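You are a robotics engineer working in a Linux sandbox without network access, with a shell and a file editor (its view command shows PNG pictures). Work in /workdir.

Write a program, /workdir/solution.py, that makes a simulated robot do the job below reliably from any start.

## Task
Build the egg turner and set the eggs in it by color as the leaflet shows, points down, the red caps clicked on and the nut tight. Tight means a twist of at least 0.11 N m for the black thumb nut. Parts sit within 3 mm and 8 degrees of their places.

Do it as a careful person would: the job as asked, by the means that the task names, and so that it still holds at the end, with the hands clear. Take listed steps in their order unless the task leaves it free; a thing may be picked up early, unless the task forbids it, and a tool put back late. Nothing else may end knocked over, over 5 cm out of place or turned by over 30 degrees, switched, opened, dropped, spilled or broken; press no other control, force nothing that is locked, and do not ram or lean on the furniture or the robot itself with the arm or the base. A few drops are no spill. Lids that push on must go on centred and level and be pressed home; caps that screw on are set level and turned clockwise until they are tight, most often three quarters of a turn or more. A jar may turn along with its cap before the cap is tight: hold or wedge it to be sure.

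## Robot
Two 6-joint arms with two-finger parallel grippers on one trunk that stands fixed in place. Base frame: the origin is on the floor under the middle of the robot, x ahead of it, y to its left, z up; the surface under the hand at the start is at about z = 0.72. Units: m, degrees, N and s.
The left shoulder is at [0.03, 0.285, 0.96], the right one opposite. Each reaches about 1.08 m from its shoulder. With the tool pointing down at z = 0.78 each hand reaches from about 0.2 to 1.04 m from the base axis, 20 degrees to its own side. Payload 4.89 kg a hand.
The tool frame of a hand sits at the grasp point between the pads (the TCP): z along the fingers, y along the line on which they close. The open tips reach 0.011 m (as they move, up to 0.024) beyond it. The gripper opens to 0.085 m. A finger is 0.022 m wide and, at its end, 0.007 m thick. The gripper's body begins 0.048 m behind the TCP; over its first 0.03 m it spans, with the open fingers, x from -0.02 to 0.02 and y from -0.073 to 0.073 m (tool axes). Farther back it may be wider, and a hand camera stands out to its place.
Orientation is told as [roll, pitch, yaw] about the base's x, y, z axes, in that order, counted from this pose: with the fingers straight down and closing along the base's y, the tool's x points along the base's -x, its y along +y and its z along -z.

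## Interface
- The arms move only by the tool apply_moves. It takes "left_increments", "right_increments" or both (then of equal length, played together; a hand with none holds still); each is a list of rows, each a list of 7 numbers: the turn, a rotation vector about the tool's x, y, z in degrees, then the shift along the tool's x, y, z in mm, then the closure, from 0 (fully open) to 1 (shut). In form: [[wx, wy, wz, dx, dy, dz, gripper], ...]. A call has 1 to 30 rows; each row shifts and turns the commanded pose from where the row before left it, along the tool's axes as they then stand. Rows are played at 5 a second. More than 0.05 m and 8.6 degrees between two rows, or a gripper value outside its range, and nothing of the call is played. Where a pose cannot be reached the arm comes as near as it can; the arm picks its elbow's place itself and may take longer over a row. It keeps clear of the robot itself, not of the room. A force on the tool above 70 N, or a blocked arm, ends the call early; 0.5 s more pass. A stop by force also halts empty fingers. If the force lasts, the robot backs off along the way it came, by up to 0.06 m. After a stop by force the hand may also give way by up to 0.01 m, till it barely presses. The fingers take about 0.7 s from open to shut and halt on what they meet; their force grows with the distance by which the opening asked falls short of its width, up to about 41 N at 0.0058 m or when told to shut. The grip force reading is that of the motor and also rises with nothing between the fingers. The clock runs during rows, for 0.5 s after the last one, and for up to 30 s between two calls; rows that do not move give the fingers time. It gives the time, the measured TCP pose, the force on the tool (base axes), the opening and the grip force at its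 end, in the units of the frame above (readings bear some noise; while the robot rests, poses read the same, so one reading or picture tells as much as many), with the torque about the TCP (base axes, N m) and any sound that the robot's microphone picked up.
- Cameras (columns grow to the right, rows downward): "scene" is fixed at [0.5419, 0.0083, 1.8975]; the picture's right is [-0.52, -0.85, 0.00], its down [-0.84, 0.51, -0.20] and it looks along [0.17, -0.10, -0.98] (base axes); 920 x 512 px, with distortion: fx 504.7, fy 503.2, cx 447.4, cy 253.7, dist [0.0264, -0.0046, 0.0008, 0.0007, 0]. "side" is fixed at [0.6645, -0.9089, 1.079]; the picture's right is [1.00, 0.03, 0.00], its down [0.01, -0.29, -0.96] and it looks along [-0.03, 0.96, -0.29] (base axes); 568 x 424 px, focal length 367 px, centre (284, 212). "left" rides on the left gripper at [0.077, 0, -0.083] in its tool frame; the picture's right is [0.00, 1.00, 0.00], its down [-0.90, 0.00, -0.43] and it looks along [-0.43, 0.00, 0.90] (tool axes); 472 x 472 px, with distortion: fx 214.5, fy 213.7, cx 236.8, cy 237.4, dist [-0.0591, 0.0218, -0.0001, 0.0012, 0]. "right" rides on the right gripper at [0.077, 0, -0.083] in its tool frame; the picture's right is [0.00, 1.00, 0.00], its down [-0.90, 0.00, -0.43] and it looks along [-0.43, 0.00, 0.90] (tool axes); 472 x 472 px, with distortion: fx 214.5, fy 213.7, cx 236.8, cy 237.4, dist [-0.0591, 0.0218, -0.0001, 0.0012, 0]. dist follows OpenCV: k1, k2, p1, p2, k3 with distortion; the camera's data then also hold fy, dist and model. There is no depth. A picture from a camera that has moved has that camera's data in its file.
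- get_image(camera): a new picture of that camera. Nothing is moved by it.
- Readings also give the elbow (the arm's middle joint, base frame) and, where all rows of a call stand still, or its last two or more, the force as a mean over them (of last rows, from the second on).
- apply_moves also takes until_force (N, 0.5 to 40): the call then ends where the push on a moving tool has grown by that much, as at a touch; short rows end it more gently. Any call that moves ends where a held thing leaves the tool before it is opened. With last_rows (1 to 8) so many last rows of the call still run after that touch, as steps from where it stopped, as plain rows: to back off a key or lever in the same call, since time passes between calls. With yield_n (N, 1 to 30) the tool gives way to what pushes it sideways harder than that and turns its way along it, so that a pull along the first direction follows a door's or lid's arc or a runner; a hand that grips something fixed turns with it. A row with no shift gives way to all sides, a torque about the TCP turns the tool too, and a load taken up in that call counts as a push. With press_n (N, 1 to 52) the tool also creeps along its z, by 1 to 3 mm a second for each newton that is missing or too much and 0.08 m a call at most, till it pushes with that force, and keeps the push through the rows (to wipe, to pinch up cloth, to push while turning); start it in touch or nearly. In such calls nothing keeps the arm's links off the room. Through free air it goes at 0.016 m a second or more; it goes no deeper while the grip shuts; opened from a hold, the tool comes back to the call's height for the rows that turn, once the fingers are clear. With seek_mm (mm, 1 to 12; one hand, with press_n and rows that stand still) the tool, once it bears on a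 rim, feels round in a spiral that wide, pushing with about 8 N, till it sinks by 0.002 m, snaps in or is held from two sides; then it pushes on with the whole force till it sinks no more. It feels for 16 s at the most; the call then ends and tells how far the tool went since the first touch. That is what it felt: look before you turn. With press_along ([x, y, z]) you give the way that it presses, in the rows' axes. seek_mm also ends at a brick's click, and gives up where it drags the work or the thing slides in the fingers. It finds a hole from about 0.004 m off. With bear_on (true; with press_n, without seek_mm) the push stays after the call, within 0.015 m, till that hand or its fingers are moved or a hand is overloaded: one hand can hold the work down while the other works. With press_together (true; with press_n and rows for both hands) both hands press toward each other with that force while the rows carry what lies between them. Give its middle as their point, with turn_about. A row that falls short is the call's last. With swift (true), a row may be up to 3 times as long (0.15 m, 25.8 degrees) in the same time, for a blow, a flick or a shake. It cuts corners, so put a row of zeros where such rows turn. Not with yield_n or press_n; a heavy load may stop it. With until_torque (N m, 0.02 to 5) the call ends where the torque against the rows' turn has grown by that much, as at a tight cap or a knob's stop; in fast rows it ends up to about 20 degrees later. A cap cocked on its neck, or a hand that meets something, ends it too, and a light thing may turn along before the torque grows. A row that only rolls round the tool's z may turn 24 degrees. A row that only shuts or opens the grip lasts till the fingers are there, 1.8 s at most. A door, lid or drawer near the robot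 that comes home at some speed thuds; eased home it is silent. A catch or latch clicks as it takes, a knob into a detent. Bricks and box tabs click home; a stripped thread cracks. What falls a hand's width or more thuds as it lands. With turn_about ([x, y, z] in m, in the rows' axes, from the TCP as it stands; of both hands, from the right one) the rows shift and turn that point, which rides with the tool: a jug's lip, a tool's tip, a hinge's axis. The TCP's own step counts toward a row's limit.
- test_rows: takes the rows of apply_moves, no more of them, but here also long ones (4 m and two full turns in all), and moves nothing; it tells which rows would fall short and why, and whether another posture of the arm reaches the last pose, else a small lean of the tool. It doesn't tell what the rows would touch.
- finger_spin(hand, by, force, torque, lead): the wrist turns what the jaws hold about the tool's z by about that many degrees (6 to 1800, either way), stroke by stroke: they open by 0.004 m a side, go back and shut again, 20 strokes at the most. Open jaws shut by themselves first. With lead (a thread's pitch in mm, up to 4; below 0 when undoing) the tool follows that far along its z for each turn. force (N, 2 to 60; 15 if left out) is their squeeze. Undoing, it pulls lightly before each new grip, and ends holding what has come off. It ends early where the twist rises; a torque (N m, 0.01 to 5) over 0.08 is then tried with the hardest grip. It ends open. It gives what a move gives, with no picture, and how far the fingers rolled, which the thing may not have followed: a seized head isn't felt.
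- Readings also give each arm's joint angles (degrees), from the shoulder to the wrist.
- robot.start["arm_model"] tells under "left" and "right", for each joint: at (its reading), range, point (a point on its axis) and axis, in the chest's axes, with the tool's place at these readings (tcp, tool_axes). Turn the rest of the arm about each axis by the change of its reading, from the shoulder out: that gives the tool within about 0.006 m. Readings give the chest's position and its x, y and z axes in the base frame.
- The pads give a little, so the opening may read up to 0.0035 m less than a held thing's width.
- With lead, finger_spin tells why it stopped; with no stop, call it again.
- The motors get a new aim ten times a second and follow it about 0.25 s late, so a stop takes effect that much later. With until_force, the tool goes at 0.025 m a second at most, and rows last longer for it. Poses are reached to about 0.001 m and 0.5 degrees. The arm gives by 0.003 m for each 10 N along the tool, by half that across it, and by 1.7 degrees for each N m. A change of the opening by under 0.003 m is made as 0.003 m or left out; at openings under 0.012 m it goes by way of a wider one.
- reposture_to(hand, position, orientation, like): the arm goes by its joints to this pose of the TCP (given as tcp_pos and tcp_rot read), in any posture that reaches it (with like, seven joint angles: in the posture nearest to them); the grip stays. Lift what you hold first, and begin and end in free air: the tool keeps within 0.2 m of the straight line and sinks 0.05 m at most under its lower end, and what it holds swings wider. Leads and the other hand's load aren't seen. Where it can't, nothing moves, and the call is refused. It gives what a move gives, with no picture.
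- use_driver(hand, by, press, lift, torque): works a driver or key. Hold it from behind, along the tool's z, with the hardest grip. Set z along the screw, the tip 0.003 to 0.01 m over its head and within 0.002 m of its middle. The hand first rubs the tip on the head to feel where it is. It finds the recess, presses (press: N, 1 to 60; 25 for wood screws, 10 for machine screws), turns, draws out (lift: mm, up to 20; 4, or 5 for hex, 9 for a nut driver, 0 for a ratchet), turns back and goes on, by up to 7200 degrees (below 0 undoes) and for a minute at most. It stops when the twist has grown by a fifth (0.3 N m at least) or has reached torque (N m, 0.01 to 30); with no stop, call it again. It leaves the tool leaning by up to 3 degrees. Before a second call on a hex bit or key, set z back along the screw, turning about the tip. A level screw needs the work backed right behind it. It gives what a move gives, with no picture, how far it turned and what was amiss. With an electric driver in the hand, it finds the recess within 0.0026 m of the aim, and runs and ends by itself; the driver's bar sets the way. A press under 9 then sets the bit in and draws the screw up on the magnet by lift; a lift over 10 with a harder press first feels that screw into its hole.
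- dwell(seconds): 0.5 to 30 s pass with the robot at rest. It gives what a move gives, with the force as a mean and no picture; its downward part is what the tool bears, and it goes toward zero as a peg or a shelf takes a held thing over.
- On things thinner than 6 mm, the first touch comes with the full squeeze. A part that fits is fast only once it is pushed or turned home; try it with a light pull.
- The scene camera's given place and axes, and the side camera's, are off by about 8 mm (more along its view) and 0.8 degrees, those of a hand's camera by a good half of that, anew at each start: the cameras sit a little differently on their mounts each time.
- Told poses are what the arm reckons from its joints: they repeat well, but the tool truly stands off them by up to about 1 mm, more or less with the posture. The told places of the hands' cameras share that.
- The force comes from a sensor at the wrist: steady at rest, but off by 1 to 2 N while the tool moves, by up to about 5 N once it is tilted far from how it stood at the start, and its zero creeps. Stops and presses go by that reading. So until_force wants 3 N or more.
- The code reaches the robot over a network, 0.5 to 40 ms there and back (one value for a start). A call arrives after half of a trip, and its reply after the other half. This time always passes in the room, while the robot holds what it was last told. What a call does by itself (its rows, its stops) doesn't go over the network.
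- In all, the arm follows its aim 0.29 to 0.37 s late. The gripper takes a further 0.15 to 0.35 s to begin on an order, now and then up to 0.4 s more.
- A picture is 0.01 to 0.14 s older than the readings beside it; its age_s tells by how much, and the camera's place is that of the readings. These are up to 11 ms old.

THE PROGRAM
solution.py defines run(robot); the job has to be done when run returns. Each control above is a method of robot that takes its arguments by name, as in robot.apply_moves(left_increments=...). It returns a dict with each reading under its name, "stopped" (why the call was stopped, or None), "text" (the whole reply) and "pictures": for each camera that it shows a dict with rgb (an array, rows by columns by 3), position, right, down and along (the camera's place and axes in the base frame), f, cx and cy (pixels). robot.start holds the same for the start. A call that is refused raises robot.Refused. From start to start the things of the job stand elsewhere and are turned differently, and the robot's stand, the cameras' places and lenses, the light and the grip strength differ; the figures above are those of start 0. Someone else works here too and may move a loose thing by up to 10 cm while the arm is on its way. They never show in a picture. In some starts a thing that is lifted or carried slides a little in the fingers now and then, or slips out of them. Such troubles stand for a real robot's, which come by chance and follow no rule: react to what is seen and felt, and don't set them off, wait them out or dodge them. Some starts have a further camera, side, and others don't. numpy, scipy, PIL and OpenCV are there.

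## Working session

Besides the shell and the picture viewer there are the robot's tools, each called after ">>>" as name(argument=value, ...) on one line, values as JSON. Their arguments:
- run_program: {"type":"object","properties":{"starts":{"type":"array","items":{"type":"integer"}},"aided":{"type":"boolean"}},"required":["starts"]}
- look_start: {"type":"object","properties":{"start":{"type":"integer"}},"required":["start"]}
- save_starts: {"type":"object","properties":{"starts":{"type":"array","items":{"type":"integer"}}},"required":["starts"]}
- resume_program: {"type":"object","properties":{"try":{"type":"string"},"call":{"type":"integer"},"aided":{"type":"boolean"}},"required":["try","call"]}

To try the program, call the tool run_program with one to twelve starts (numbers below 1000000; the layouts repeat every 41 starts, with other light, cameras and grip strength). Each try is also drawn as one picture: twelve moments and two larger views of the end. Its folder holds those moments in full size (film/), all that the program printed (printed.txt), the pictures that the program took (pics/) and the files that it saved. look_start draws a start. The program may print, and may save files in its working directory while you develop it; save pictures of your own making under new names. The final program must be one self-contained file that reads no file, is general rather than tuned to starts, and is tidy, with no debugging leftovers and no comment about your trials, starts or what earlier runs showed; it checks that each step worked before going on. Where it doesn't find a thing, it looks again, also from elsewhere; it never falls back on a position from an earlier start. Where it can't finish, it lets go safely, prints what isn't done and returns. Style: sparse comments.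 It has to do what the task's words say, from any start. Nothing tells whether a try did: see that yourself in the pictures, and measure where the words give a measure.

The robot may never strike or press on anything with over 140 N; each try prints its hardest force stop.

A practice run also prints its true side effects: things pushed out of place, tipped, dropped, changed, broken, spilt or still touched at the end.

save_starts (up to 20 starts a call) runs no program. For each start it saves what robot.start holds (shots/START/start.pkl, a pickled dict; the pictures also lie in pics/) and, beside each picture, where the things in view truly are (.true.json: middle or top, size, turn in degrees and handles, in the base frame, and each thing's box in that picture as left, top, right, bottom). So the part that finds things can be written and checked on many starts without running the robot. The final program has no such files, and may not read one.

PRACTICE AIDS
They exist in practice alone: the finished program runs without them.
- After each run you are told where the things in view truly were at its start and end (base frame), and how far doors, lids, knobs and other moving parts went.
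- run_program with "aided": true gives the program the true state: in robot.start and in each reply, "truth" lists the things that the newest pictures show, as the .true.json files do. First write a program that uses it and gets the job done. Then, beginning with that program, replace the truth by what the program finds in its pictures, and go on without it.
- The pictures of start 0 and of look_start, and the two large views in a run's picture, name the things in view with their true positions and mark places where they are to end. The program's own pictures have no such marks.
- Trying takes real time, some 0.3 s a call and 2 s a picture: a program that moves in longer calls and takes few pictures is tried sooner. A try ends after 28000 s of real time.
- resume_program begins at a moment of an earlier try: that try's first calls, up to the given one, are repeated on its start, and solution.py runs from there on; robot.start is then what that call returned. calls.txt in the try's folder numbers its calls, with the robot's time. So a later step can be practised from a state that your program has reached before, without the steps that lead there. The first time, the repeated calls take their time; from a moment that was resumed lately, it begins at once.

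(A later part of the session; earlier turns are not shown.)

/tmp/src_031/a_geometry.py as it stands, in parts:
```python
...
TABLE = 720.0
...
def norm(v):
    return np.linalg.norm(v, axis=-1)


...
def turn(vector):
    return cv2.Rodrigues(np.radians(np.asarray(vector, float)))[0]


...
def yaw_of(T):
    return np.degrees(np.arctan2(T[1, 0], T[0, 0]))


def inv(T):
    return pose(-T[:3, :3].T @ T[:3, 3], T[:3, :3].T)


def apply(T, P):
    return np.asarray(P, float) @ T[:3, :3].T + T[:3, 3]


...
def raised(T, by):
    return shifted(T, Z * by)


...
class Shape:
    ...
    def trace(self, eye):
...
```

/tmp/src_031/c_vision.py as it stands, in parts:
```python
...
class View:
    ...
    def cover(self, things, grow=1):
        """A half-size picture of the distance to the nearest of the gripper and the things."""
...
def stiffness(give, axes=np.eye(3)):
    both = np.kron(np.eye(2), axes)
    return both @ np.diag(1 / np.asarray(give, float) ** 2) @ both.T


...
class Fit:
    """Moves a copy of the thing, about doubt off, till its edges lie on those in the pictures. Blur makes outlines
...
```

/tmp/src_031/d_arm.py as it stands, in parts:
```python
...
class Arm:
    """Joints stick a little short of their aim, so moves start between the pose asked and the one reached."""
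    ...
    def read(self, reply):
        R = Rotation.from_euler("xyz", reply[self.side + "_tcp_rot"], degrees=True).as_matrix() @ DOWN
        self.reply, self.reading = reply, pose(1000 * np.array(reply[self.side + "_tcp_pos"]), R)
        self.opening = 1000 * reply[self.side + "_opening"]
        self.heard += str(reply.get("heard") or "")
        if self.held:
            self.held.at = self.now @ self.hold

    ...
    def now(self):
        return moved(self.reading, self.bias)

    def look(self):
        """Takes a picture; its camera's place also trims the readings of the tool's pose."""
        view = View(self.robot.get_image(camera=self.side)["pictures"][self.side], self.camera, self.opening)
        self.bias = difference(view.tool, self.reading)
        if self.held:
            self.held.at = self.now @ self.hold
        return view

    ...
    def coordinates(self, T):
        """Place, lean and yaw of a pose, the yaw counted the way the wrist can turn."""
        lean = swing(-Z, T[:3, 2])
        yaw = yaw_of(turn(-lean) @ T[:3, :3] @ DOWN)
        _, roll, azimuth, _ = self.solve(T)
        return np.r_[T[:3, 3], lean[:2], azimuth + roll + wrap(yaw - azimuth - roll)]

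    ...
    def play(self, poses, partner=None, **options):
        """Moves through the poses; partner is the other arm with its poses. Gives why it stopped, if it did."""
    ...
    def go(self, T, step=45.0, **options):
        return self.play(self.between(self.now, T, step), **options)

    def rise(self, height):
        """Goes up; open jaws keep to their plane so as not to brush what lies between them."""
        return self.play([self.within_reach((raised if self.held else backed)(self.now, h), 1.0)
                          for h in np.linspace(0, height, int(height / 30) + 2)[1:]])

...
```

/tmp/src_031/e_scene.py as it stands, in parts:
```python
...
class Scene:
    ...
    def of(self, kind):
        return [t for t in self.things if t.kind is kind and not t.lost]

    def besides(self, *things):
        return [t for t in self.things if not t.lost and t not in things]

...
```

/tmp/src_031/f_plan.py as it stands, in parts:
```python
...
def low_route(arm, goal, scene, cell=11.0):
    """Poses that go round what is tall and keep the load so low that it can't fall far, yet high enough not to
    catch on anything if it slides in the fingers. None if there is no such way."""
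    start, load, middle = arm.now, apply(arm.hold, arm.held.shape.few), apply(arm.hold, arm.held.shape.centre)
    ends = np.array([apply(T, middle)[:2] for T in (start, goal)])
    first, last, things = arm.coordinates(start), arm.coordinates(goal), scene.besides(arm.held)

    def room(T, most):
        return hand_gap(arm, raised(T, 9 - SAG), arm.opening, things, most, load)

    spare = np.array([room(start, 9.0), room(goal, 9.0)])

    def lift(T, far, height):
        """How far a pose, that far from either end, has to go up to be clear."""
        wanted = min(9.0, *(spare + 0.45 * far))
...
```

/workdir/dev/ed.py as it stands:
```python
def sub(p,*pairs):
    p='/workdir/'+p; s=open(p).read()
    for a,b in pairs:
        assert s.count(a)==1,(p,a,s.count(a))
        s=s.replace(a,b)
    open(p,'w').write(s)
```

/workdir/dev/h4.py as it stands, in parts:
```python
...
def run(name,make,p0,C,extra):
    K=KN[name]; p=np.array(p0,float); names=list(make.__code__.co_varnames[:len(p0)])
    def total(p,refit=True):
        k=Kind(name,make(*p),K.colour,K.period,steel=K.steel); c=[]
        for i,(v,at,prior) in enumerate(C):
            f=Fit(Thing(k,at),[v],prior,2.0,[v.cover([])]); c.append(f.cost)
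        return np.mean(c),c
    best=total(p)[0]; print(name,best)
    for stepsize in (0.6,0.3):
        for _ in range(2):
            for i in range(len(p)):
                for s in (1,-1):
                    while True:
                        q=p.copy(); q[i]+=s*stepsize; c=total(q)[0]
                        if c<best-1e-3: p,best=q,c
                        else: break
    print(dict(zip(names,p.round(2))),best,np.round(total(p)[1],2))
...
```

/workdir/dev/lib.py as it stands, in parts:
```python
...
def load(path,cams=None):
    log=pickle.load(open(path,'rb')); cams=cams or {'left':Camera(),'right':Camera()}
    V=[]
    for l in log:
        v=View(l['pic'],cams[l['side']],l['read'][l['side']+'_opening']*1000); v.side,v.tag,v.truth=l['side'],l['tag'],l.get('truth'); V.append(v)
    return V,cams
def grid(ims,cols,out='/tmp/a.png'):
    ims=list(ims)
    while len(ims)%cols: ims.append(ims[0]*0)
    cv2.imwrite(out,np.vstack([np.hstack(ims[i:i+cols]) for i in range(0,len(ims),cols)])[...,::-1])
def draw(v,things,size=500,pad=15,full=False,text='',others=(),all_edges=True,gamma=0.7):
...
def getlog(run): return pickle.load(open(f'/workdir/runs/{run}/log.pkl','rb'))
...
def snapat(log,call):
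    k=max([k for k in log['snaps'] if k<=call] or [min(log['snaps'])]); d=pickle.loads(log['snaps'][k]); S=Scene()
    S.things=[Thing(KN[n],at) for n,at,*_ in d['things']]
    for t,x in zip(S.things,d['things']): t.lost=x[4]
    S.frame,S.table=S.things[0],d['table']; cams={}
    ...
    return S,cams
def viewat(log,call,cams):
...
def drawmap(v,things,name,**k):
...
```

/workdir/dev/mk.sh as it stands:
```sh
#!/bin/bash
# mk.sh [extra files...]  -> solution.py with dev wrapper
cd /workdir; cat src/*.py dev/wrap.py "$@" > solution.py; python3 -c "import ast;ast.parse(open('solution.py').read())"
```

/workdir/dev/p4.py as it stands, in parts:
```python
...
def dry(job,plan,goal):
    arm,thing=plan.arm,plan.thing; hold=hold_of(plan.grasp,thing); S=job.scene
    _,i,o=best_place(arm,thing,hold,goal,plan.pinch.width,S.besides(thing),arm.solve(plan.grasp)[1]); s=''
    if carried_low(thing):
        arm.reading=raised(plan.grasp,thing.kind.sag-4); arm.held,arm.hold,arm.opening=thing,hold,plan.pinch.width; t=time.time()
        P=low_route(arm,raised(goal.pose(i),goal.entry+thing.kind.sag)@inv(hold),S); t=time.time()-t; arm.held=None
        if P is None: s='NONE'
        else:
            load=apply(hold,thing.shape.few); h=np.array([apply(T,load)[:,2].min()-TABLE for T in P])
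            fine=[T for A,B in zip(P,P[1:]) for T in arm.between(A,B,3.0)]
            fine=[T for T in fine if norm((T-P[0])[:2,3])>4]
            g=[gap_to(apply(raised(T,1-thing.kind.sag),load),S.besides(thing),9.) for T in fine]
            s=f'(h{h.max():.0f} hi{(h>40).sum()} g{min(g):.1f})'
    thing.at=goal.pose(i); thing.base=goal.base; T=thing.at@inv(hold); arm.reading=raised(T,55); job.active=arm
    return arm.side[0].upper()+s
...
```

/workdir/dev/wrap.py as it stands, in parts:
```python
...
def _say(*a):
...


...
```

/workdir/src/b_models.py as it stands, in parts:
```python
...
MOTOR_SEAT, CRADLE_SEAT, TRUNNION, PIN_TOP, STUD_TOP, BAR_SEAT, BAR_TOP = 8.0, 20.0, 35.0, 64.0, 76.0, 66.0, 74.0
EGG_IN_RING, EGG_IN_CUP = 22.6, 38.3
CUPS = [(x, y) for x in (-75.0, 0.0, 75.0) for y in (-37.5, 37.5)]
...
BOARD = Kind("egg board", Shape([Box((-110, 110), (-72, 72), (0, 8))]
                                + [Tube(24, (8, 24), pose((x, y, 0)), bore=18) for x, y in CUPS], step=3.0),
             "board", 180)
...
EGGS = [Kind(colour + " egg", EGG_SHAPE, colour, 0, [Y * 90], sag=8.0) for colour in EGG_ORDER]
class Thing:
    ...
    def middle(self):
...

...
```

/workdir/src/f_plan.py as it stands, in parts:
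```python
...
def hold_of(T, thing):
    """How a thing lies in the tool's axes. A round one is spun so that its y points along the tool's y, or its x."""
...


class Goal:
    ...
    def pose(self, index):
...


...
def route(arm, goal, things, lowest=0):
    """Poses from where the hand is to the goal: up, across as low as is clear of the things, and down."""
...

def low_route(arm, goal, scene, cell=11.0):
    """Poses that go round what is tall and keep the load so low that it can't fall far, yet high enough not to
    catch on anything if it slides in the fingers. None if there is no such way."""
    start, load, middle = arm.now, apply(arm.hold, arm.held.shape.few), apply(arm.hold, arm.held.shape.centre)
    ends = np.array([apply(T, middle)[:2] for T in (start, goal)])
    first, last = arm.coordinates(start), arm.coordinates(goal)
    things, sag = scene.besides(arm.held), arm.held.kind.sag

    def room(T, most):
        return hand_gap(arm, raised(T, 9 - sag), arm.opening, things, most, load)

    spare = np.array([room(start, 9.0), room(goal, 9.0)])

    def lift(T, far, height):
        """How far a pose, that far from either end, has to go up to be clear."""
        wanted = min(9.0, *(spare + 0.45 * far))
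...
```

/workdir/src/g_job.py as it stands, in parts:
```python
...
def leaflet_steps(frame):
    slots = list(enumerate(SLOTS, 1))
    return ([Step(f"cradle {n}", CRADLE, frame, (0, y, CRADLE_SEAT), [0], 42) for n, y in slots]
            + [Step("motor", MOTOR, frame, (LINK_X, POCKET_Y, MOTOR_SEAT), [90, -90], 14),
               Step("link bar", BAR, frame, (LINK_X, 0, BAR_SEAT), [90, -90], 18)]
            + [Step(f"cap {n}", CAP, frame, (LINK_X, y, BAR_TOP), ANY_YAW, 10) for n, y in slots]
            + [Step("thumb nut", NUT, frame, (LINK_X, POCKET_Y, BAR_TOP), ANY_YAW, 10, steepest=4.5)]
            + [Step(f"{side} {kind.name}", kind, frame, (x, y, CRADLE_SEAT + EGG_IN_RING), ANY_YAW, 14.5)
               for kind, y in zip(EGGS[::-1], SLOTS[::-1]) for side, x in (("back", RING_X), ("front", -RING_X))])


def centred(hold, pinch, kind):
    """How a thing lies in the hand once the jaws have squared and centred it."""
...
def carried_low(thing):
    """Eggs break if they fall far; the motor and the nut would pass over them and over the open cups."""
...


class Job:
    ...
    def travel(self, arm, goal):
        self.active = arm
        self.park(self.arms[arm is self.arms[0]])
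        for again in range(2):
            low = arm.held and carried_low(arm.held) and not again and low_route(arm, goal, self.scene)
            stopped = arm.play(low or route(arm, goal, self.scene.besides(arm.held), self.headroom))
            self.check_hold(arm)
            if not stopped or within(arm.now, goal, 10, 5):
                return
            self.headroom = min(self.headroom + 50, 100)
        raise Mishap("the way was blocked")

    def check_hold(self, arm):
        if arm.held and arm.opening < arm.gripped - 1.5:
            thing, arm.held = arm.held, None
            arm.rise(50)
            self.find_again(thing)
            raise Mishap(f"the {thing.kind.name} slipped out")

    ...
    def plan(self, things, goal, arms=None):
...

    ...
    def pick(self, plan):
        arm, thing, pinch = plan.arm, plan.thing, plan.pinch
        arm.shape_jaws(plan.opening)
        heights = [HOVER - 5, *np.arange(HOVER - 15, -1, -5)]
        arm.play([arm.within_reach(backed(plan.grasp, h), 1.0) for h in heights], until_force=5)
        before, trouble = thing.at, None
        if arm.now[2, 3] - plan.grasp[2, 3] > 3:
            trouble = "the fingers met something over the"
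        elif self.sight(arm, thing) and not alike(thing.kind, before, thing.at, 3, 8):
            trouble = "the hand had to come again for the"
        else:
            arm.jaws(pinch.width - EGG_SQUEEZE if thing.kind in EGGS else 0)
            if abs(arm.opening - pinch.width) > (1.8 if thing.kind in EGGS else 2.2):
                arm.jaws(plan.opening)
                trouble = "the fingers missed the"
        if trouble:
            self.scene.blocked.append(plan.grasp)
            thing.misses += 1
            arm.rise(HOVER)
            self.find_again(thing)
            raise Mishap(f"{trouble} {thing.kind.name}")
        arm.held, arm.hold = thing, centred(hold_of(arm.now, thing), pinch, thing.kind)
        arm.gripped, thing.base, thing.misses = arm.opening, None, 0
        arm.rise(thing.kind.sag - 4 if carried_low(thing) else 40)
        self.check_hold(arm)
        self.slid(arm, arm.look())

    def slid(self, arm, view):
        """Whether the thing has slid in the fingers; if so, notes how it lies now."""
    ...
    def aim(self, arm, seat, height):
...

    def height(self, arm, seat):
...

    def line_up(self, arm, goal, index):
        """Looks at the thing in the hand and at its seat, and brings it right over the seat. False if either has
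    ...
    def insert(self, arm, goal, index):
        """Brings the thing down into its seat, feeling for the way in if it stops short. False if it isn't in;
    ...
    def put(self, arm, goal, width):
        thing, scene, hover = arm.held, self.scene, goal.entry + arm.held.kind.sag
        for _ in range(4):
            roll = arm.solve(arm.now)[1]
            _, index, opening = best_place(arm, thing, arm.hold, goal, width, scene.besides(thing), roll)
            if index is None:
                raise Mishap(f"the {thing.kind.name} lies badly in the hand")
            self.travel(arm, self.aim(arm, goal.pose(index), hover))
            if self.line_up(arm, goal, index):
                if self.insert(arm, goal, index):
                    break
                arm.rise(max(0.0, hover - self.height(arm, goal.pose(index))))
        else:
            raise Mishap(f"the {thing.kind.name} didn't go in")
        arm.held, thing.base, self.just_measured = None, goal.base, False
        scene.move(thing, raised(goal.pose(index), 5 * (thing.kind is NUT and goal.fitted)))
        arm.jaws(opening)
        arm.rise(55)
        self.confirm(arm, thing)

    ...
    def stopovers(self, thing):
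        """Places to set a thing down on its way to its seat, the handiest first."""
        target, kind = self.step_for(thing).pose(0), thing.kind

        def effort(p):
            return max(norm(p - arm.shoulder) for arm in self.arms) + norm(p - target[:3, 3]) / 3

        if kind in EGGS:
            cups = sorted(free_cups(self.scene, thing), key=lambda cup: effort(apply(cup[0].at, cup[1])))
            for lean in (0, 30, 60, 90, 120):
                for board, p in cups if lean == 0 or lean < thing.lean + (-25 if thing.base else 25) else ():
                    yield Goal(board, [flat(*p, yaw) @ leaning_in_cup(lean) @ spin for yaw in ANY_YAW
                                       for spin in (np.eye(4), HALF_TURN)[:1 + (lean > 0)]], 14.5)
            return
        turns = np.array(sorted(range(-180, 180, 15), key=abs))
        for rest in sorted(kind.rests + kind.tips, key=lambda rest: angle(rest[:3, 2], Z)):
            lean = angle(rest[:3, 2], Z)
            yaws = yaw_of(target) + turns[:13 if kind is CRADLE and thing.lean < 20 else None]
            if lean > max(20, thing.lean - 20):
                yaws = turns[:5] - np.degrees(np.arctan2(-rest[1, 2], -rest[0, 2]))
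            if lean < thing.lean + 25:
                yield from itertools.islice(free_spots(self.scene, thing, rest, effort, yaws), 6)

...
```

>>> run_program(starts=[448,441], aided=true)

```text
start 448: the program ran to its end; ended at 814 s after 325 calls; force stops 0; side effects: none; picture: runs/033_start448/film.png
truly, at the start (base frame, m): yellow egg cradle middle [0.765, 0.306, 0.752], turned 85.0 degrees; yellow egg cradle middle [0.779, 0.407, 0.752], turned -100.0 degrees; yellow egg cradle middle [0.964, 0.425, 0.752], turned 168.0 degrees; turner motor middle [0.765, -0.367, 0.758], turned 5.0 degrees; blue link bar middle [0.693, 0.512, 0.731], turned 22.0 degrees; brown setting egg middle [0.794, -0.173, 0.758], turned -89.0 degrees; brown setting egg middle [0.72, -0.249, 0.758], turned -89.0 degrees; blue setting egg middle [0.649, -0.149, 0.748], turned -116.0 degrees; blue setting egg middle [0.908, -0.234, 0.748], turned 93.0 degrees; white setting egg middle [0.906, -0.144, 0.748], turned -117.0 degrees; white setting egg middle [0.719, -0.174, 0.758], turned -89.0 degrees; red pin cap middle [0.87, -0.085, 0.728], turned 37.0 degrees; red pin cap middle [0.922, 0.032, 0.728], turned 65.0 degrees; red pin cap middle [0.96, -0.057, 0.728], turned 7.0 degrees; black thumb nut middle [0.861, -0.332, 0.727], turned 98.0 degrees; six-cup egg board middle [0.756, -0.174, 0.732], turned -89.0 degrees
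truly, at the end (base frame, m): yellow egg cradle middle [0.787, 0.204, 0.772], turned -90.0 degrees; yellow egg cradle middle [0.788, 0.065, 0.772], turned -90.0 degrees; yellow egg cradle middle [0.788, 0.134, 0.772], turned -90.0 degrees; turner motor middle [0.864, -0.004, 0.766], turned 89.0 degrees; blue link bar middle [0.863, 0.1, 0.797], turned -90.0 degrees; brown setting egg middle [0.75, 0.204, 0.763], turned -58.0 degrees; brown setting egg middle [0.824, 0.205, 0.763], turned -73.0 degrees; blue setting egg middle [0.825, 0.135, 0.763], turned -86.0 degrees; blue setting egg middle [0.751, 0.134, 0.763], turned 123.0 degrees; white setting egg middle [0.751, 0.065, 0.763], turned -101.0 degrees; white setting egg middle [0.825, 0.066, 0.763], turned -88.0 degrees; red pin cap middle [0.863, 0.135, 0.802], turned 25.0 degrees; red pin cap middle [0.863, 0.066, 0.802], turned 0.0 degrees; red pin cap middle [0.862, 0.205, 0.802], turned -15.0 degrees; black thumb nut middle [0.864, -0.004, 0.801], turned 109.0 degrees
link bar: the fingers missed the link bar
the egg turner is built and loaded

start 441: the program ran to its end; ended at 802 s after 328 calls; force stops 0; side effects: none; picture: runs/033_start441/film.png
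truly, at the start (base frame, m): yellow egg cradle middle [0.706, 0.457, 0.752], turned 90.0 degrees; yellow egg cradle middle [0.577, 0.539, 0.752], turned -88.0 degrees; yellow egg cradle middle [0.64, 0.611, 0.752], turned -90.0 degrees; turner motor middle [0.642, -0.288, 0.758], turned 16.0 degrees; blue link bar middle [0.615, 0.695, 0.731], turned 16.0 degrees; brown setting egg middle [0.791, -0.021, 0.748], turned 116.0 degrees; brown setting egg middle [0.577, -0.12, 0.758], turned -90.0 degrees; blue setting egg middle [0.625, 0.09, 0.742], turned -114.0 degrees; blue setting egg middle [0.74, -0.149, 0.748], turned -74.0 degrees; white setting egg middle [0.716, -0.028, 0.748], turned 130.0 degrees; white setting egg middle [0.46, -0.038, 0.748], turned 38.0 degrees; red pin cap middle [0.795, 0.184, 0.728], turned -104.0 degrees; red pin cap middle [0.791, 0.139, 0.728], turned 24.0 degrees; red pin cap middle [0.792, 0.083, 0.728], turned -51.0 degrees; black thumb nut middle [0.594, -0.2, 0.727], turned -44.0 degrees; six-cup egg board middle [0.615, -0.045, 0.732], turned -90.0 degrees
truly, at the end (base frame, m): yellow egg cradle middle [0.64, 0.355, 0.772], turned -90.0 degrees; yellow egg cradle middle [0.64, 0.215, 0.772], turned -90.0 degrees; yellow egg cradle middle [0.64, 0.285, 0.772], turned -90.0 degrees; turner motor middle [0.715, 0.145, 0.766], turned 89.0 degrees; blue link bar middle [0.715, 0.249, 0.797], turned -89.0 degrees; brown setting egg middle [0.604, 0.355, 0.763], turned 147.0 degrees; brown setting egg middle [0.677, 0.355, 0.763], turned -45.0 degrees; blue setting egg middle [0.677, 0.285, 0.763], turned -102.0 degrees; blue setting egg middle [0.603, 0.285, 0.763], turned -44.0 degrees; white setting egg middle [0.603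, 0.215, 0.763], turned 145.0 degrees; white setting egg middle [0.677, 0.215, 0.763], turned 69.0 degrees; red pin cap middle [0.715, 0.215, 0.802], turned -112.0 degrees; red pin cap middle [0.715, 0.285, 0.802], turned 38.0 degrees; red pin cap middle [0.715, 0.355, 0.802], turned -39.0 degrees; black thumb nut middle [0.715, 0.145, 0.801], turned -24.0 degrees; long white divider middle [0.67, -0.651, 0.75], turned 0.0 degrees
the egg turner is built and loaded
```

```bash
cd /workdir; cat dev/lib.py; awk '/ATTEMPT front brown/{f=1} /ATTEMPT back blue/{f=0} f' runs/033_start448/trace.txt | cut -c1-170; ls runs | grep "177\|195"
```

```text
import pickle,sys,glob,time,json,os
for f in sorted(glob.glob('/workdir/src/*.py')): exec(compile(open(f).read(),f,'exec'))
np.set_printoptions(precision=2,suppress=True,linewidth=200)
def load(path,cams=None):
    log=pickle.load(open(path,'rb')); cams=cams or {'left':Camera(),'right':Camera()}
    V=[]
    for l in log:
        v=View(l['pic'],cams[l['side']],l['read'][l['side']+'_opening']*1000); v.side,v.tag,v.truth=l['side'],l['tag'],l.get('truth'); V.append(v)
    return V,cams
def grid(ims,cols,out='/tmp/a.png'):
    ims=list(ims)
    while len(ims)%cols: ims.append(ims[0]*0)
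    cv2.imwrite(out,np.vstack([np.hstack(ims[i:i+cols]) for i in range(0,len(ims),cols)])[...,::-1])
def draw(v,things,size=500,pad=15,full=False,text='',others=(),all_edges=True,gamma=0.7):
    pts=[]
    for t in things:
        P,M,o=t.shape.edges(apply(inv(t.at),v.eye)); ok,uv=v.shows(apply(t.at,P),v.cover([x for x in others if x is not t])); k=v.inside(uv,0)&(apply(inv(v.at)@t.at,P)[:,2]>10)&(o|all_edges); pts.append((uv[k],o[k],ok[k]))
    uv,o,ok=joined(pts) if pts else (np.zeros((0,2)),[],[])
    lo,hi=(np.zeros(2),v.size*1.) if full or not len(uv) else (np.maximum(uv.min(0)-pad,0),np.minimum(uv.max(0)+pad,471)); s=size/(hi-lo).max()
    im=cv2.warpAffine((255*(v.image/255.)**gamma).astype(np.uint8),np.array([[s,0,-lo[0]*s],[0,s,-lo[1]*s]]),(size,size),flags=cv2.INTER_CUBIC)
    for p,a,k in zip((uv-lo)*s,o,ok): cv2.circle(im,(int(p[0]*16),int(p[1]*16)),9 if full else 14,((0,255,0) if a else (255,0,255)) if k else (255,0,0),-1,cv2.LINE_AA,4)
    cv2.putText(im,text,(4,14),0,0.5,(255,255,0),1); return im
PAL=dict(wood=(120,90,50),white=(255,255,255),blue=(120,220,255),navy=(0,0,255),red=(255,0,0),board=(90,0,60),black=(0,0,0),yellow=(255,255,0),brown=(135,40,-50))
def classes(v): return np.clip(sum(v.colour(k)[...,None]*np.array(c) for k,c in PAL.items()),0,255).astype(np.uint8)
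KINDS={'cradle':CRADLE,'motor':MOTOR,'bar':BAR,'cap':CAP,'nut':NUT,'frame':FRAME,'board':BOARD}
def true_things(truth):
    out=[]
    for t in truth:
        w=t['name'].split(); k=EGGS[EGG_ORDER.index(w[0])] if w[-1]=='egg' else KINDS[w[-1]]
        R=turn(Z*(t['yaw']+90*(k in(CRADLE,FRAME)))); c=np.array(t['centre'])*1000
        th=Thing(k,pose(c-R@k.shape.centre*(1,1,1) - (0,0,0),R)); th.tilt=t['tilt']; out.append(th)
    return out
def unpack(r):
    r=dict(r)
    if r.get('pictures'): r['pictures']={c:{**p,'rgb':cv2.imdecode(p['rgb'],1)} for c,p in r['pictures'].items()}
    return r
def getlog(run): return pickle.load(open(f'/workdir/runs/{run}/log.pkl','rb'))
def rpose(r,side): return pose(1000*np.array(r[side+'_tcp_pos']),Rotation.from_euler("xyz", r[side + "_tcp_rot"], degrees=True).as_matrix()@DOWN)
KN={k.name:k for k in [FRAME,LEAFLET,*LOOKS]}
def snapat(log,call):
    k=max([k for k in log['snaps'] if k<=call] or [min(log['snaps'])]); d=pickle.loads(log['snaps'][k]); S=Scene()
    S.things=[Thing(KN[n],at) for n,at,*_ in d['things']]
    for t,x in zip(S.things,d['things']): t.lost=x[4]
    S.frame,S.table=S.things[0],d['table']; cams={}
    for s,c in zip(('left','right'),d['cams']): cams[s]=Camera(); cams[s].fix,cams[s].wood=c[:2]
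    return S,cams
def viewat(log,call,cams):
    r=unpack(log['calls'][call-1][2]); (s,p),=r['pictures'].items()
    o=next((c[2][s+'_opening'] for c in log['calls'][call-1::-1] if s+'_opening' in c[2]),0.085)
    v=View(p,cams[s],o*1000); v.side=s; return v
def drawmap(v,things,name,**k):
    im=v.image; v.image=np.dstack([v.colour(name)*255]*3); out=draw(v,things,gamma=1,**k); v.image=im; return out
[241 623.5] === ATTEMPT front brown egg
[243 627.8]    fit brown egg score 0.93 sharp 0.93 seen 1.00 moved [-0.02  0.57 -0.16] [ 0.48 -0.08  0.22]
[243 627.8]  pick right cost 2.4 at [ 790.84 -171.92  771.41] lean 8 roll -9 thing lean 3
[244 627.8]    apply_moves {'until_force': 5} z 770.3 F [1.2, 0.0, 1.1] open 0.0592 
[245 632.0]    fit brown egg score 0.85 sharp 0.87 seen 0.85 moved [ 0.22  0.02 -0.53] [-0.04 -0.48 -0.09]
[248 634.4]  gripped 42.8 force 6.0
[251 653.8]    fit frame score 0.88 sharp 0.90 seen 0.14 moved [-0.12 -0.16  0.03] [-0.    0.   -0.06]
[252 655.0]  lined up True brown egg [-36.84 104.59  60.09] lean [0.06 0.27]
[253 655.0]    apply_moves {'until_force': 5} z 775.4 F [1.8, -0.3, 2.5] open 0.0428 
[253 657.6]  lowered to -0.1 brown egg [-36.73 104.99  42.49] lean [0.11 0.18]
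[253 657.6]  inserted True brown egg [-36.73 104.99  42.49] lean [0.11 0.18]
[256 660.1]    fit brown egg score 0.72 sharp 0.80 seen 1.00 moved [ 0.15  0.11 -0.04] [-0.09 -0.02 -0.  ]
[256 660.1]  put brown egg [-36.85 105.11  42.56] lean [-0.09 -0.02]
020_start177
020_start195
```

```bash
cd /workdir; cat > /tmp/e1.py <<'E'
exec(open('/workdir/dev/lib.py').read())
log=getlog('033_start448'); S,cams=snapat(log,241)
def pv(name):
    f=f'runs/032_start448/pics/{name}'; j=json.load(open(f+'.json')); j['rgb']=cv2.imread(f+'.png')[...,::-1]; return View(j,cams['right'],42.5)
ims=[]
for name in ('291_right','296_right','299_right'):
    v=pv(name); best=[]
    for z in (0,8,16):
      for x in (-8,0,8):
        for r in (-60,-30,0,30,60):
            at=v.tool@pose((x,0,13+z),turn(Y*r)@turn(X*180))
            f=Fit(Thing(EGGS[2],at),[v],stiffness((5,.3,5,1,20,1),v.tool[:3,:3]),5,[v.cover([])]); best.append(f)
    best.sort(key=lambda f:f.cost)
    for f in best[:3]:
        H=inv(v.tool)@f.at; print(name,'sharp %.2f cost %.2f'%(f.sharp,f.cost),H[:3,3],'axis',H[:3,2], 'tool z',v.tool[2,3])
    ims.append(draw(v,[best[0].thing],400))
grid(ims,3)
class R0: pass
r=R0(); r.start=log['start']; arm=Arm(r,'right')
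v=pv('291_right'); arm.reading=v.tool
eggs=S.of(EGGS[2]); print([e.middle for e in eggs])
egg=min(eggs,key=lambda e:e.middle[1]); B=S.of(BOARD)[0]
cup=min(apply(B.at,[(*xy,EGG_IN_CUP) for xy in CUPS]),key=lambda p:norm(p[:2]-(720,-249)))
egg.at=pose(cup+4*Z); arm.held,arm.hold,arm.opening=egg,inv(arm.now)@egg.at,42.5
P=low_route(arm,pv('296_right').tool,S)
for T in P[:14]+P[14::4]: print(apply(T@arm.hold,(0,0,0))-(0,0,TABLE+28.5))
print(len(P))
E
python3 /tmp/e1.py
```

```text
291_right sharp 0.78 cost 0.43 [-1.14 -0.03 12.69] axis [-0.17 -0.   -0.99] tool z 771.4448129928105
291_right sharp 0.78 cost 0.44 [-1.23 -0.02 12.78] axis [-0.18 -0.   -0.98] tool z 771.4448129928105
291_right sharp 0.78 cost 0.44 [-1.08 -0.03 12.62] axis [-0.17 -0.   -0.98] tool z 771.4448129928105
296_right sharp 0.48 cost 0.75 [-6.99  0.12 25.16] axis [ 0.51  0.   -0.86] tool z 797.0680586390948
296_right sharp 0.43 cost 0.94 [-5.96  0.04 23.39] axis [ 0.23  0.   -0.97] tool z 797.0680586390948
296_right sharp 0.37 cost 1.03 [-5.2   0.01 19.8 ] axis [-0.07 -0.   -1.  ] tool z 797.0680586390948
299_right sharp 0.38 cost 0.61 [-6.81  0.05 20.23] axis [-0.03  0.   -1.  ] tool z 791.1336983195561
299_right sharp 0.64 cost 0.80 [-14.54  -0.13  22.18] axis [-1.    0.   -0.04] tool z 791.1336983195561
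299_right sharp 0.66 cost 0.80 [-13.59  -0.08  25.23] axis [-0.26  0.   -0.97] tool z 791.1336983195561
[array([822.97, 205.12, 762.8 ]), array([ 792.71, -172.5 ,  758.43])]
[ 719.54 -249.66   23.28]
[ 714.04 -249.66   29.34]
[ 708.54 -249.66   31.57]
[ 697.54 -249.66   31.57]
[ 686.54 -249.66   31.57]
[ 675.54 -249.66   30.06]
[ 670.04 -249.66   20.28]
[ 664.54 -249.66   14.13]
[ 659.04 -244.16    7.99]
[ 653.54 -238.66    7.99]
[ 648.04 -233.16    7.99]
[ 642.54 -227.66    7.99]
[ 637.04 -222.16    7.99]
[ 631.54 -216.66    7.99]
[ 626.04 -211.16    7.99]
[ 604.04 -189.16    7.99]
[ 587.54 -161.66    7.99]
[ 587.54 -117.66    7.99]
[587.54 -73.66   7.98]
[587.54 -29.66   7.98]
[587.54  14.34   7.98]
[587.54  58.34   7.98]
[587.54 102.34   7.98]
[587.54 146.34   7.98]
[593.04 184.84   7.98]
[615.04 206.84   7.98]
[631.54 234.34   7.97]
[653.54 256.34  11.83]
[675.54 278.34  18.77]
[714.04 272.84  18.69]
[736.04 250.84  28.94]
[752.54 223.34  36.36]
86
```

```bash
cd /workdir; grep -h "MISHAP\|SLID\|BEARINGS" runs/020_start177/trace.txt runs/020_start195/trace.txt | cut -c1-140; cat > /tmp/e2.py <<'E'
exec(open('/workdir/dev/lib.py').read())
import re
for run in ('020_start177','020_start195','031_start1009','031_start1013'):
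    log=getlog(run); tr=open(f'runs/{run}/trace.txt').read()
    for k in [int(x) for x in re.findall(r'\[(\d+) \S+\] !!! MISHAP the (?:frame|egg board) seems',tr)][:1]:
        for c in range(k-8,k+1):
            n,kw,r=log['calls'][c-1]
            if n=='apply_moves':
                s='right' if 'right_increments' in kw else 'left'
                print(run,c,len(kw[s+'_increments']),np.array(r[s+'_tcp_pos'])*1000,r[s+'_ft_force'],r[s+'_torque'],r[s+'_opening'],r[s+'_finger_force'])
E
python3 /tmp/e2.py
```

```text
[74 147.8] !!! MISHAP the cradle slipped out
[85 170.3]  SLID [-0.98  0.11  6.14] [ 0.04 -2.48  0.24]
[93 198.1]  SLID [ 0.9   0.03 -5.96] [0.07 0.49 0.14]
[311 822.5]  SLID [-2.06  0.02  4.33] [-0.01 -0.42 -0.  ]
[311 822.5] !!! MISHAP the frame seems to have moved
[313 831.6] !!! MISHAP the egg board seems to have moved
[331 868.2] == BEARINGS [683.83 131.97] 5.267577768718971
[65 124.9] !!! MISHAP the cradle wasn't where it had been
[110 226.1]  SLID [0.2  0.06 5.63] [ 0.04 -1.46  0.02]
[110 226.1] !!! MISHAP the frame seems to have moved
[129 262.3] == BEARINGS [649.35 248.96] 3.046689516015942
[207 388.1]  SLID [0.48 0.01 0.26] [-0.    2.85  0.  ]
[331 881.8]  SLID [ 2.56 -0.    3.23] [-0.  13.4 -0. ]
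020_start177 303 7 [ 702.2 -168.1  840.1] [-0.5, 0.2, -0.1] [-0.04, -0.05, 0.06] 0.0592 0.0
020_start177 305 14 [ 702.3 -169.1  770.8] [-0.3, -0.2, 0.0] [0.01, -0.03, 0.06] 0.0592 0.1
020_start177 307 1 [ 702.2 -169.2  771. ] [0.0, -0.5, 0.4] [0.01, 0.01, 0.06] 0.0423 5.2
020_start177 308 2 [ 702.2 -169.2  774.5] [0.2, 0.0, -0.2] [-0.01, 0.04, 0.04] 0.0423 5.0
020_start177 310 22 [722.   18.6 793.4] [-0.3, -0.3, -0.6] [0.01, -0.03, 0.05] 0.042 9.3
020_start195 102 14 [ 642.3 -288.1  769.2] [-0.5, 0.6, 0.7] [-0.09, -0.08, 0.01] 0.0461 0.0
020_start195 104 1 [ 642.3 -288.1  769.3] [-0.2, 0.2, 0.8] [-0.06, -0.04, 0.01] 0.0301 29.0
020_start195 105 2 [ 643.2 -288.2  772.8] [-0.4, 0.1, -1.4] [-0.01, -0.06, -0.01] 0.0301 28.6
020_start195 107 30 [ 511.2 -100.4  772.3] [-0.4, 0.3, -1.3] [-0.04, -0.05, -0.02] 0.0301 29.0
020_start195 108 30 [592.9 124.2 781.8] [-1.6, -1.1, 4.1] [-0.24, -0.02, 0.0] 0.0301 28.8
020_start195 109 17 [714.2 145.7 806.9] [-0.9, 0.2, -1.0] [-0.03, -0.13, -0.01] 0.0301 28.9
031_start1009 125 21 [ 875.9 -185.3  841.4] [-0.3, 1.5, -0.4] [-0.19, -0.04, 0.01] 0.0461 0.1
031_start1009 127 14 [ 877.3 -184.8  771.6] [-0.4, 1.0, 0.5] [-0.14, -0.07, 0.02] 0.0461 0.0
031_start1009 129 1 [ 877.2 -184.8  771.6] [0.2, 1.2, 0.0] [-0.22, -0.01, 0.01] 0.0299 39.4
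031_start1009 130 2 [ 876.9 -184.8  775.7] [0.1, 0.6, -1.6] [-0.07, 0.0, 0.0] 0.0299 39.4
031_start1009 132 18 [ 864.4 -106.4  809.9] [1.4, -4.1, -1.3] [-0.51, 0.01, 0.05] 0.0299 39.7
031_start1013 123 14 [ 726.8 -396.5  769.7] [0.3, 0.4, 0.3] [-0.06, 0.02, 0.01] 0.0456 0.2
031_start1013 125 1 [ 726.8 -396.4  769.8] [0.3, 0.5, 0.4] [-0.06, 0.06, 0.02] 0.0301 35.6
031_start1013 126 2 [ 725.9 -396.   772.3] [0.7, 0.3, -1.6] [-0.05, 0.07, 0.01] 0.0301 36.0
031_start1013 128 30 [ 771.5 -155.4  787.5] [0.7, -5.5, 19.1] [0.03, -0.03, -0.01] 0.0301 35.9
031_start1013 129 21 [812.9  -5.9 806.7] [-1.7, -4.7, 0.4] [-0.36, 0.0, 0.01] 0.0301 35.7
```

```bash
cd /workdir; grep -h -B2 "MISHAP the egg board" runs/0[23]*/trace.txt | grep "fit egg board" | cut -c1-140; grep -c "MISHAP the egg board" runs/0[23]*/trace.txt | grep -v ":0"; echo; grep -h "fit egg board" runs/029*/trace.txt runs/031*/trace.txt runs/033*/trace.txt | awk '{print $7,$9,$11}' | sort -n | head -40 | paste - - - - -; cat > /tmp/e3.py <<'E'
exec(open('/workdir/dev/lib.py').read())
log=getlog('031_start1011'); S,cams=snapat(log,356); B=S.of(BOARD)[0]; ims=[]
for k in (356,358):
    v=viewat(log,k,cams); ims+= [draw(v,[B],472,full=True,gamma=0.5),drawmap(v,[],'board',size=472,full=True)]
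grid(ims,4)
S2,_=snapat(log,376); print(B.at[:3,3],yaw_of(B.at),S2.of(BOARD)[0].at[:3,3],yaw_of(S2.of(BOARD)[0].at))
E
python3 /tmp/e3.py
```

```text
[313 831.6]    fit egg board score 0.03 sharp 0.23 seen 0.65 moved [-0.32  0.06  0.  ] [ 0.   -0.    0.01]
[356 927.8]    fit egg board score 0.00 sharp 0.19 seen 0.23 moved [-0.11 -0.21  0.  ] [ 0. -0.  0.]
[358 929.5]    fit egg board score 0.01 sharp 0.18 seen 0.23 moved [-0.16 -0.18 -0.  ] [-0.  0.  0.]
runs/020_start177/trace.txt:1
runs/031_start1011/trace.txt:2

0.00 0.19 0.23	0.01 0.18 0.23	0.24 0.40 0.59	0.29 0.79 0.42	0.33 0.56 0.68
0.35 0.57 0.43	0.37 0.63 0.43	0.37 0.81 0.82	0.38 0.65 0.66	0.39 0.65 0.34
0.42 0.66 0.43	0.42 0.79 0.83	0.45 0.69 0.63	0.46 0.72 0.29	0.47 0.72 0.63
0.49 0.72 0.63	0.49 0.80 0.13	0.50 0.61 0.33	0.51 0.69 0.72	0.56 0.60 0.57
0.59 0.60 0.53	0.59 0.63 0.31	0.59 0.73 0.40	0.61 0.61 0.73	0.63 0.67 0.39
0.69 0.74 0.36	0.72 0.81 0.20	0.73 0.78 0.55		
[ 669.15 -129.58  718.99] 91.61400871591741 [ 674.21 -122.15  719.03] 90.61441599511846
```

View /tmp/a.png

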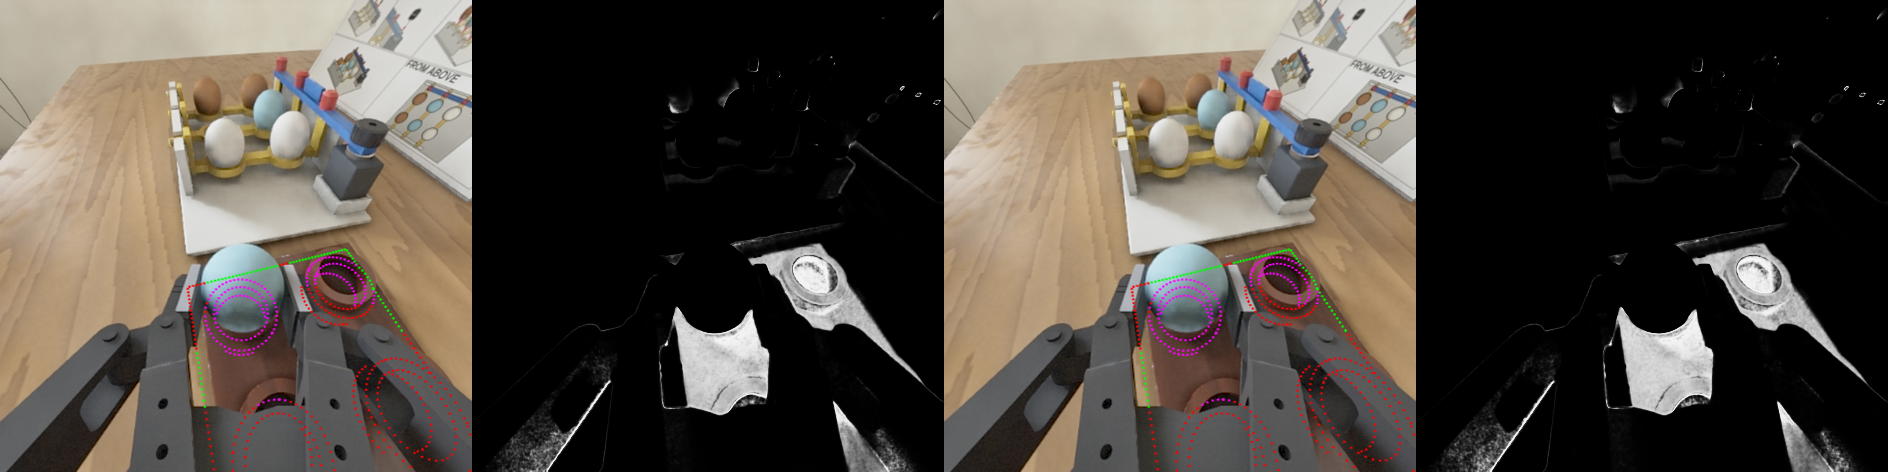

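```bash
cd /workdir; cp -r src /tmp/src_032; python3 - <<'E'
import sys; sys.path.insert(0,'dev')
from ed import sub
sub('src/b_models.py',('EGG_IN_RING, EGG_IN_CUP = 22.6, 38.3','EGG_IN_RING, EGG_IN_CUP, EGG_DEPTH = 22.6, 38.3, 14.5'))
sub('src/f_plan.py',
('def low_route(arm, goal, scene, cell=11.0):','def low_route(arm, goal, scene, sag, cell=11.0):'),
('''    catch on anything if it slides in the fingers. None if there is no such way."""''','''    catch on anything if it sags that much in the fingers. None if there is no such way."""'''),
('''    first, last = arm.coordinates(start), arm.coordinates(goal)
    things, sag = scene.besides(arm.held), arm.held.kind.sag
''','''    first, last, things = arm.coordinates(start), arm.coordinates(goal), scene.besides(arm.held)
'''))
sub('src/g_job.py',
('ANY_YAW, 14.5)\n','ANY_YAW, EGG_DEPTH)\n'),
('[:1 + (lean > 0)]], 14.5)','[:1 + (lean > 0)]], EGG_DEPTH)'),
('''        for again in range(2):
            low = arm.held and carried_low(arm.held) and not again and low_route(arm, goal, self.scene)
            stopped = arm.play(low or route(arm, goal, self.scene.besides(arm.held), self.headroom))
''','''        for _ in range(2):
            stopped = arm.play(route(arm, goal, self.scene.besides(arm.held), self.headroom))
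'''),
('''    def check_hold(self, arm):
''','''    def bring(self, arm, goal, sag):
        """Takes the load to a pose. What is carried low is felt along; False if it caught on something."""
        path = carried_low(arm.held) and low_route(arm, goal, self.scene, sag)
        if not path:
            self.travel(arm, goal)
            return True
        stopped = arm.play(path, until_force=3)
        self.check_hold(arm)
        if stopped:
            arm.rise(sag + 6)
            self.slid(arm, arm.look())
        return not stopped

    def check_hold(self, arm):
'''),
('''        arm.held, arm.hold = thing, centred(hold_of(arm.now, thing), pinch, thing.kind)
''','''        lift = thing.kind.sag + (EGG_DEPTH if thing.base else -4) if carried_low(thing) else 40
        arm.held, arm.hold = thing, centred(hold_of(arm.now, thing), pinch, thing.kind)
'''),
('arm.rise(thing.kind.sag - 4 if carried_low(thing) else 40)','arm.rise(lift)'),
('''        thing, scene, hover = arm.held, self.scene, goal.entry + arm.held.kind.sag
        for _ in range(4):
''','''        thing, scene, sag = arm.held, self.scene, arm.held.kind.sag
        for _ in range(6):
'''),
('''            self.travel(arm, self.aim(arm, goal.pose(index), hover))
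            if self.line_up(arm, goal, index):
''','''            if not self.bring(arm, self.aim(arm, goal.pose(index), goal.entry + sag), sag):
                sag += 6
            elif self.line_up(arm, goal, index):
'''),
('arm.rise(max(0.0, hover - self.height(arm, goal.pose(index))))','arm.rise(max(0.0, goal.entry + sag - self.height(arm, goal.pose(index))))'))
sub('dev/p4.py',('@inv(hold),S); t=','@inv(hold),S,thing.kind.sag); t='))
E
awk 'length>120' src/*.py; grep -n "ATTEMPT" runs/033_start448/trace.txt | tail -7
cat > /tmp/res.py <<'E'
RESUME=('033_start448', 224)
# test only: pretend that eggs taken from a cup hang 14 mm higher than they do, and lift them that much less
_pick=Job.pick
def _bad(job,plan):
    arm,based=plan.arm,plan.thing.base
    _pick(job,plan)
    if based and plan.thing.kind in EGGS and not getattr(plan.thing,'done_once',0):
        plan.thing.done_once=1
        arm.go(raised(arm.now,-14),5); arm.hold=inv(arm.now)@raised(arm.held.at,14); arm.held.at=arm.now@arm.hold
        _say(' FAKED slide')
Job.pick=_bad
E
```

```text
175:[214 435.6] === ATTEMPT thumb nut
181:[224 574.2] === ATTEMPT back brown egg
194:[241 623.5] === ATTEMPT front brown egg
207:[256 660.1] === ATTEMPT back blue egg
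220:[271 692.9] === ATTEMPT front blue egg
233:[286 731.0] === ATTEMPT back white egg
247:[303 765.6] === ATTEMPT front white egg
```

```bash
cd /workdir; dev/mk.sh /tmp/res.py; echo ok
```

```text
ok
```

>>> resume_program(try="033_start448", call=224, aided=true)

```text
start 448: the program ran to its end; ended at 1132 s after 228 calls; force stops 0; side effects: none; picture: runs/034_start448/film.png
truly, at the start (base frame, m): yellow egg cradle middle [0.765, 0.306, 0.752], turned 85.0 degrees; yellow egg cradle middle [0.779, 0.407, 0.752], turned -100.0 degrees; yellow egg cradle middle [0.964, 0.425, 0.752], turned 168.0 degrees; turner motor middle [0.765, -0.367, 0.758], turned 5.0 degrees; blue link bar middle [0.693, 0.512, 0.731], turned 22.0 degrees; brown setting egg middle [0.794, -0.173, 0.758], turned -89.0 degrees; brown setting egg middle [0.72, -0.249, 0.758], turned -89.0 degrees; blue setting egg middle [0.649, -0.149, 0.748], turned -116.0 degrees; blue setting egg middle [0.908, -0.234, 0.748], turned 93.0 degrees; white setting egg middle [0.906, -0.144, 0.748], turned -117.0 degrees; white setting egg middle [0.719, -0.174, 0.758], turned -89.0 degrees; red pin cap middle [0.87, -0.085, 0.728], turned 37.0 degrees; red pin cap middle [0.922, 0.032, 0.728], turned 65.0 degrees; red pin cap middle [0.96, -0.057, 0.728], turned 7.0 degrees; black thumb nut middle [0.861, -0.332, 0.727], turned 98.0 degrees; six-cup egg board middle [0.756, -0.174, 0.732], turned -89.0 degrees
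truly, at the end (base frame, m): yellow egg cradle middle [0.786, 0.205, 0.772], turned -90.0 degrees; yellow egg cradle middle [0.788, 0.065, 0.772], turned -90.0 degrees; yellow egg cradle middle [0.788, 0.135, 0.772], turned -90.0 degrees; turner motor middle [0.863, -0.004, 0.766], turned 90.0 degrees; blue link bar middle [0.862, 0.1, 0.797], turned -90.0 degrees; brown setting egg middle [0.749, 0.206, 0.763], turned 5.0 degrees; brown setting egg middle [0.823, 0.206, 0.763], turned -71.0 degrees; blue setting egg middle [0.825, 0.135, 0.763], turned -86.0 degrees; blue setting egg middle [0.751, 0.135, 0.763], turned 108.0 degrees; white setting egg middle [0.825, 0.066, 0.763], turned -102.0 degrees; white setting egg middle [0.751, 0.065, 0.763], turned -70.0 degrees; red pin cap middle [0.863, 0.135, 0.802], turned 25.0 degrees; red pin cap middle [0.863, 0.066, 0.802], turned 0.0 degrees; red pin cap middle [0.861, 0.205, 0.802], turned -15.0 degrees; black thumb nut middle [0.863, -0.004, 0.801], turned 109.0 degrees
back white egg: the white egg lies badly in the hand
the egg turner is built and loaded
```

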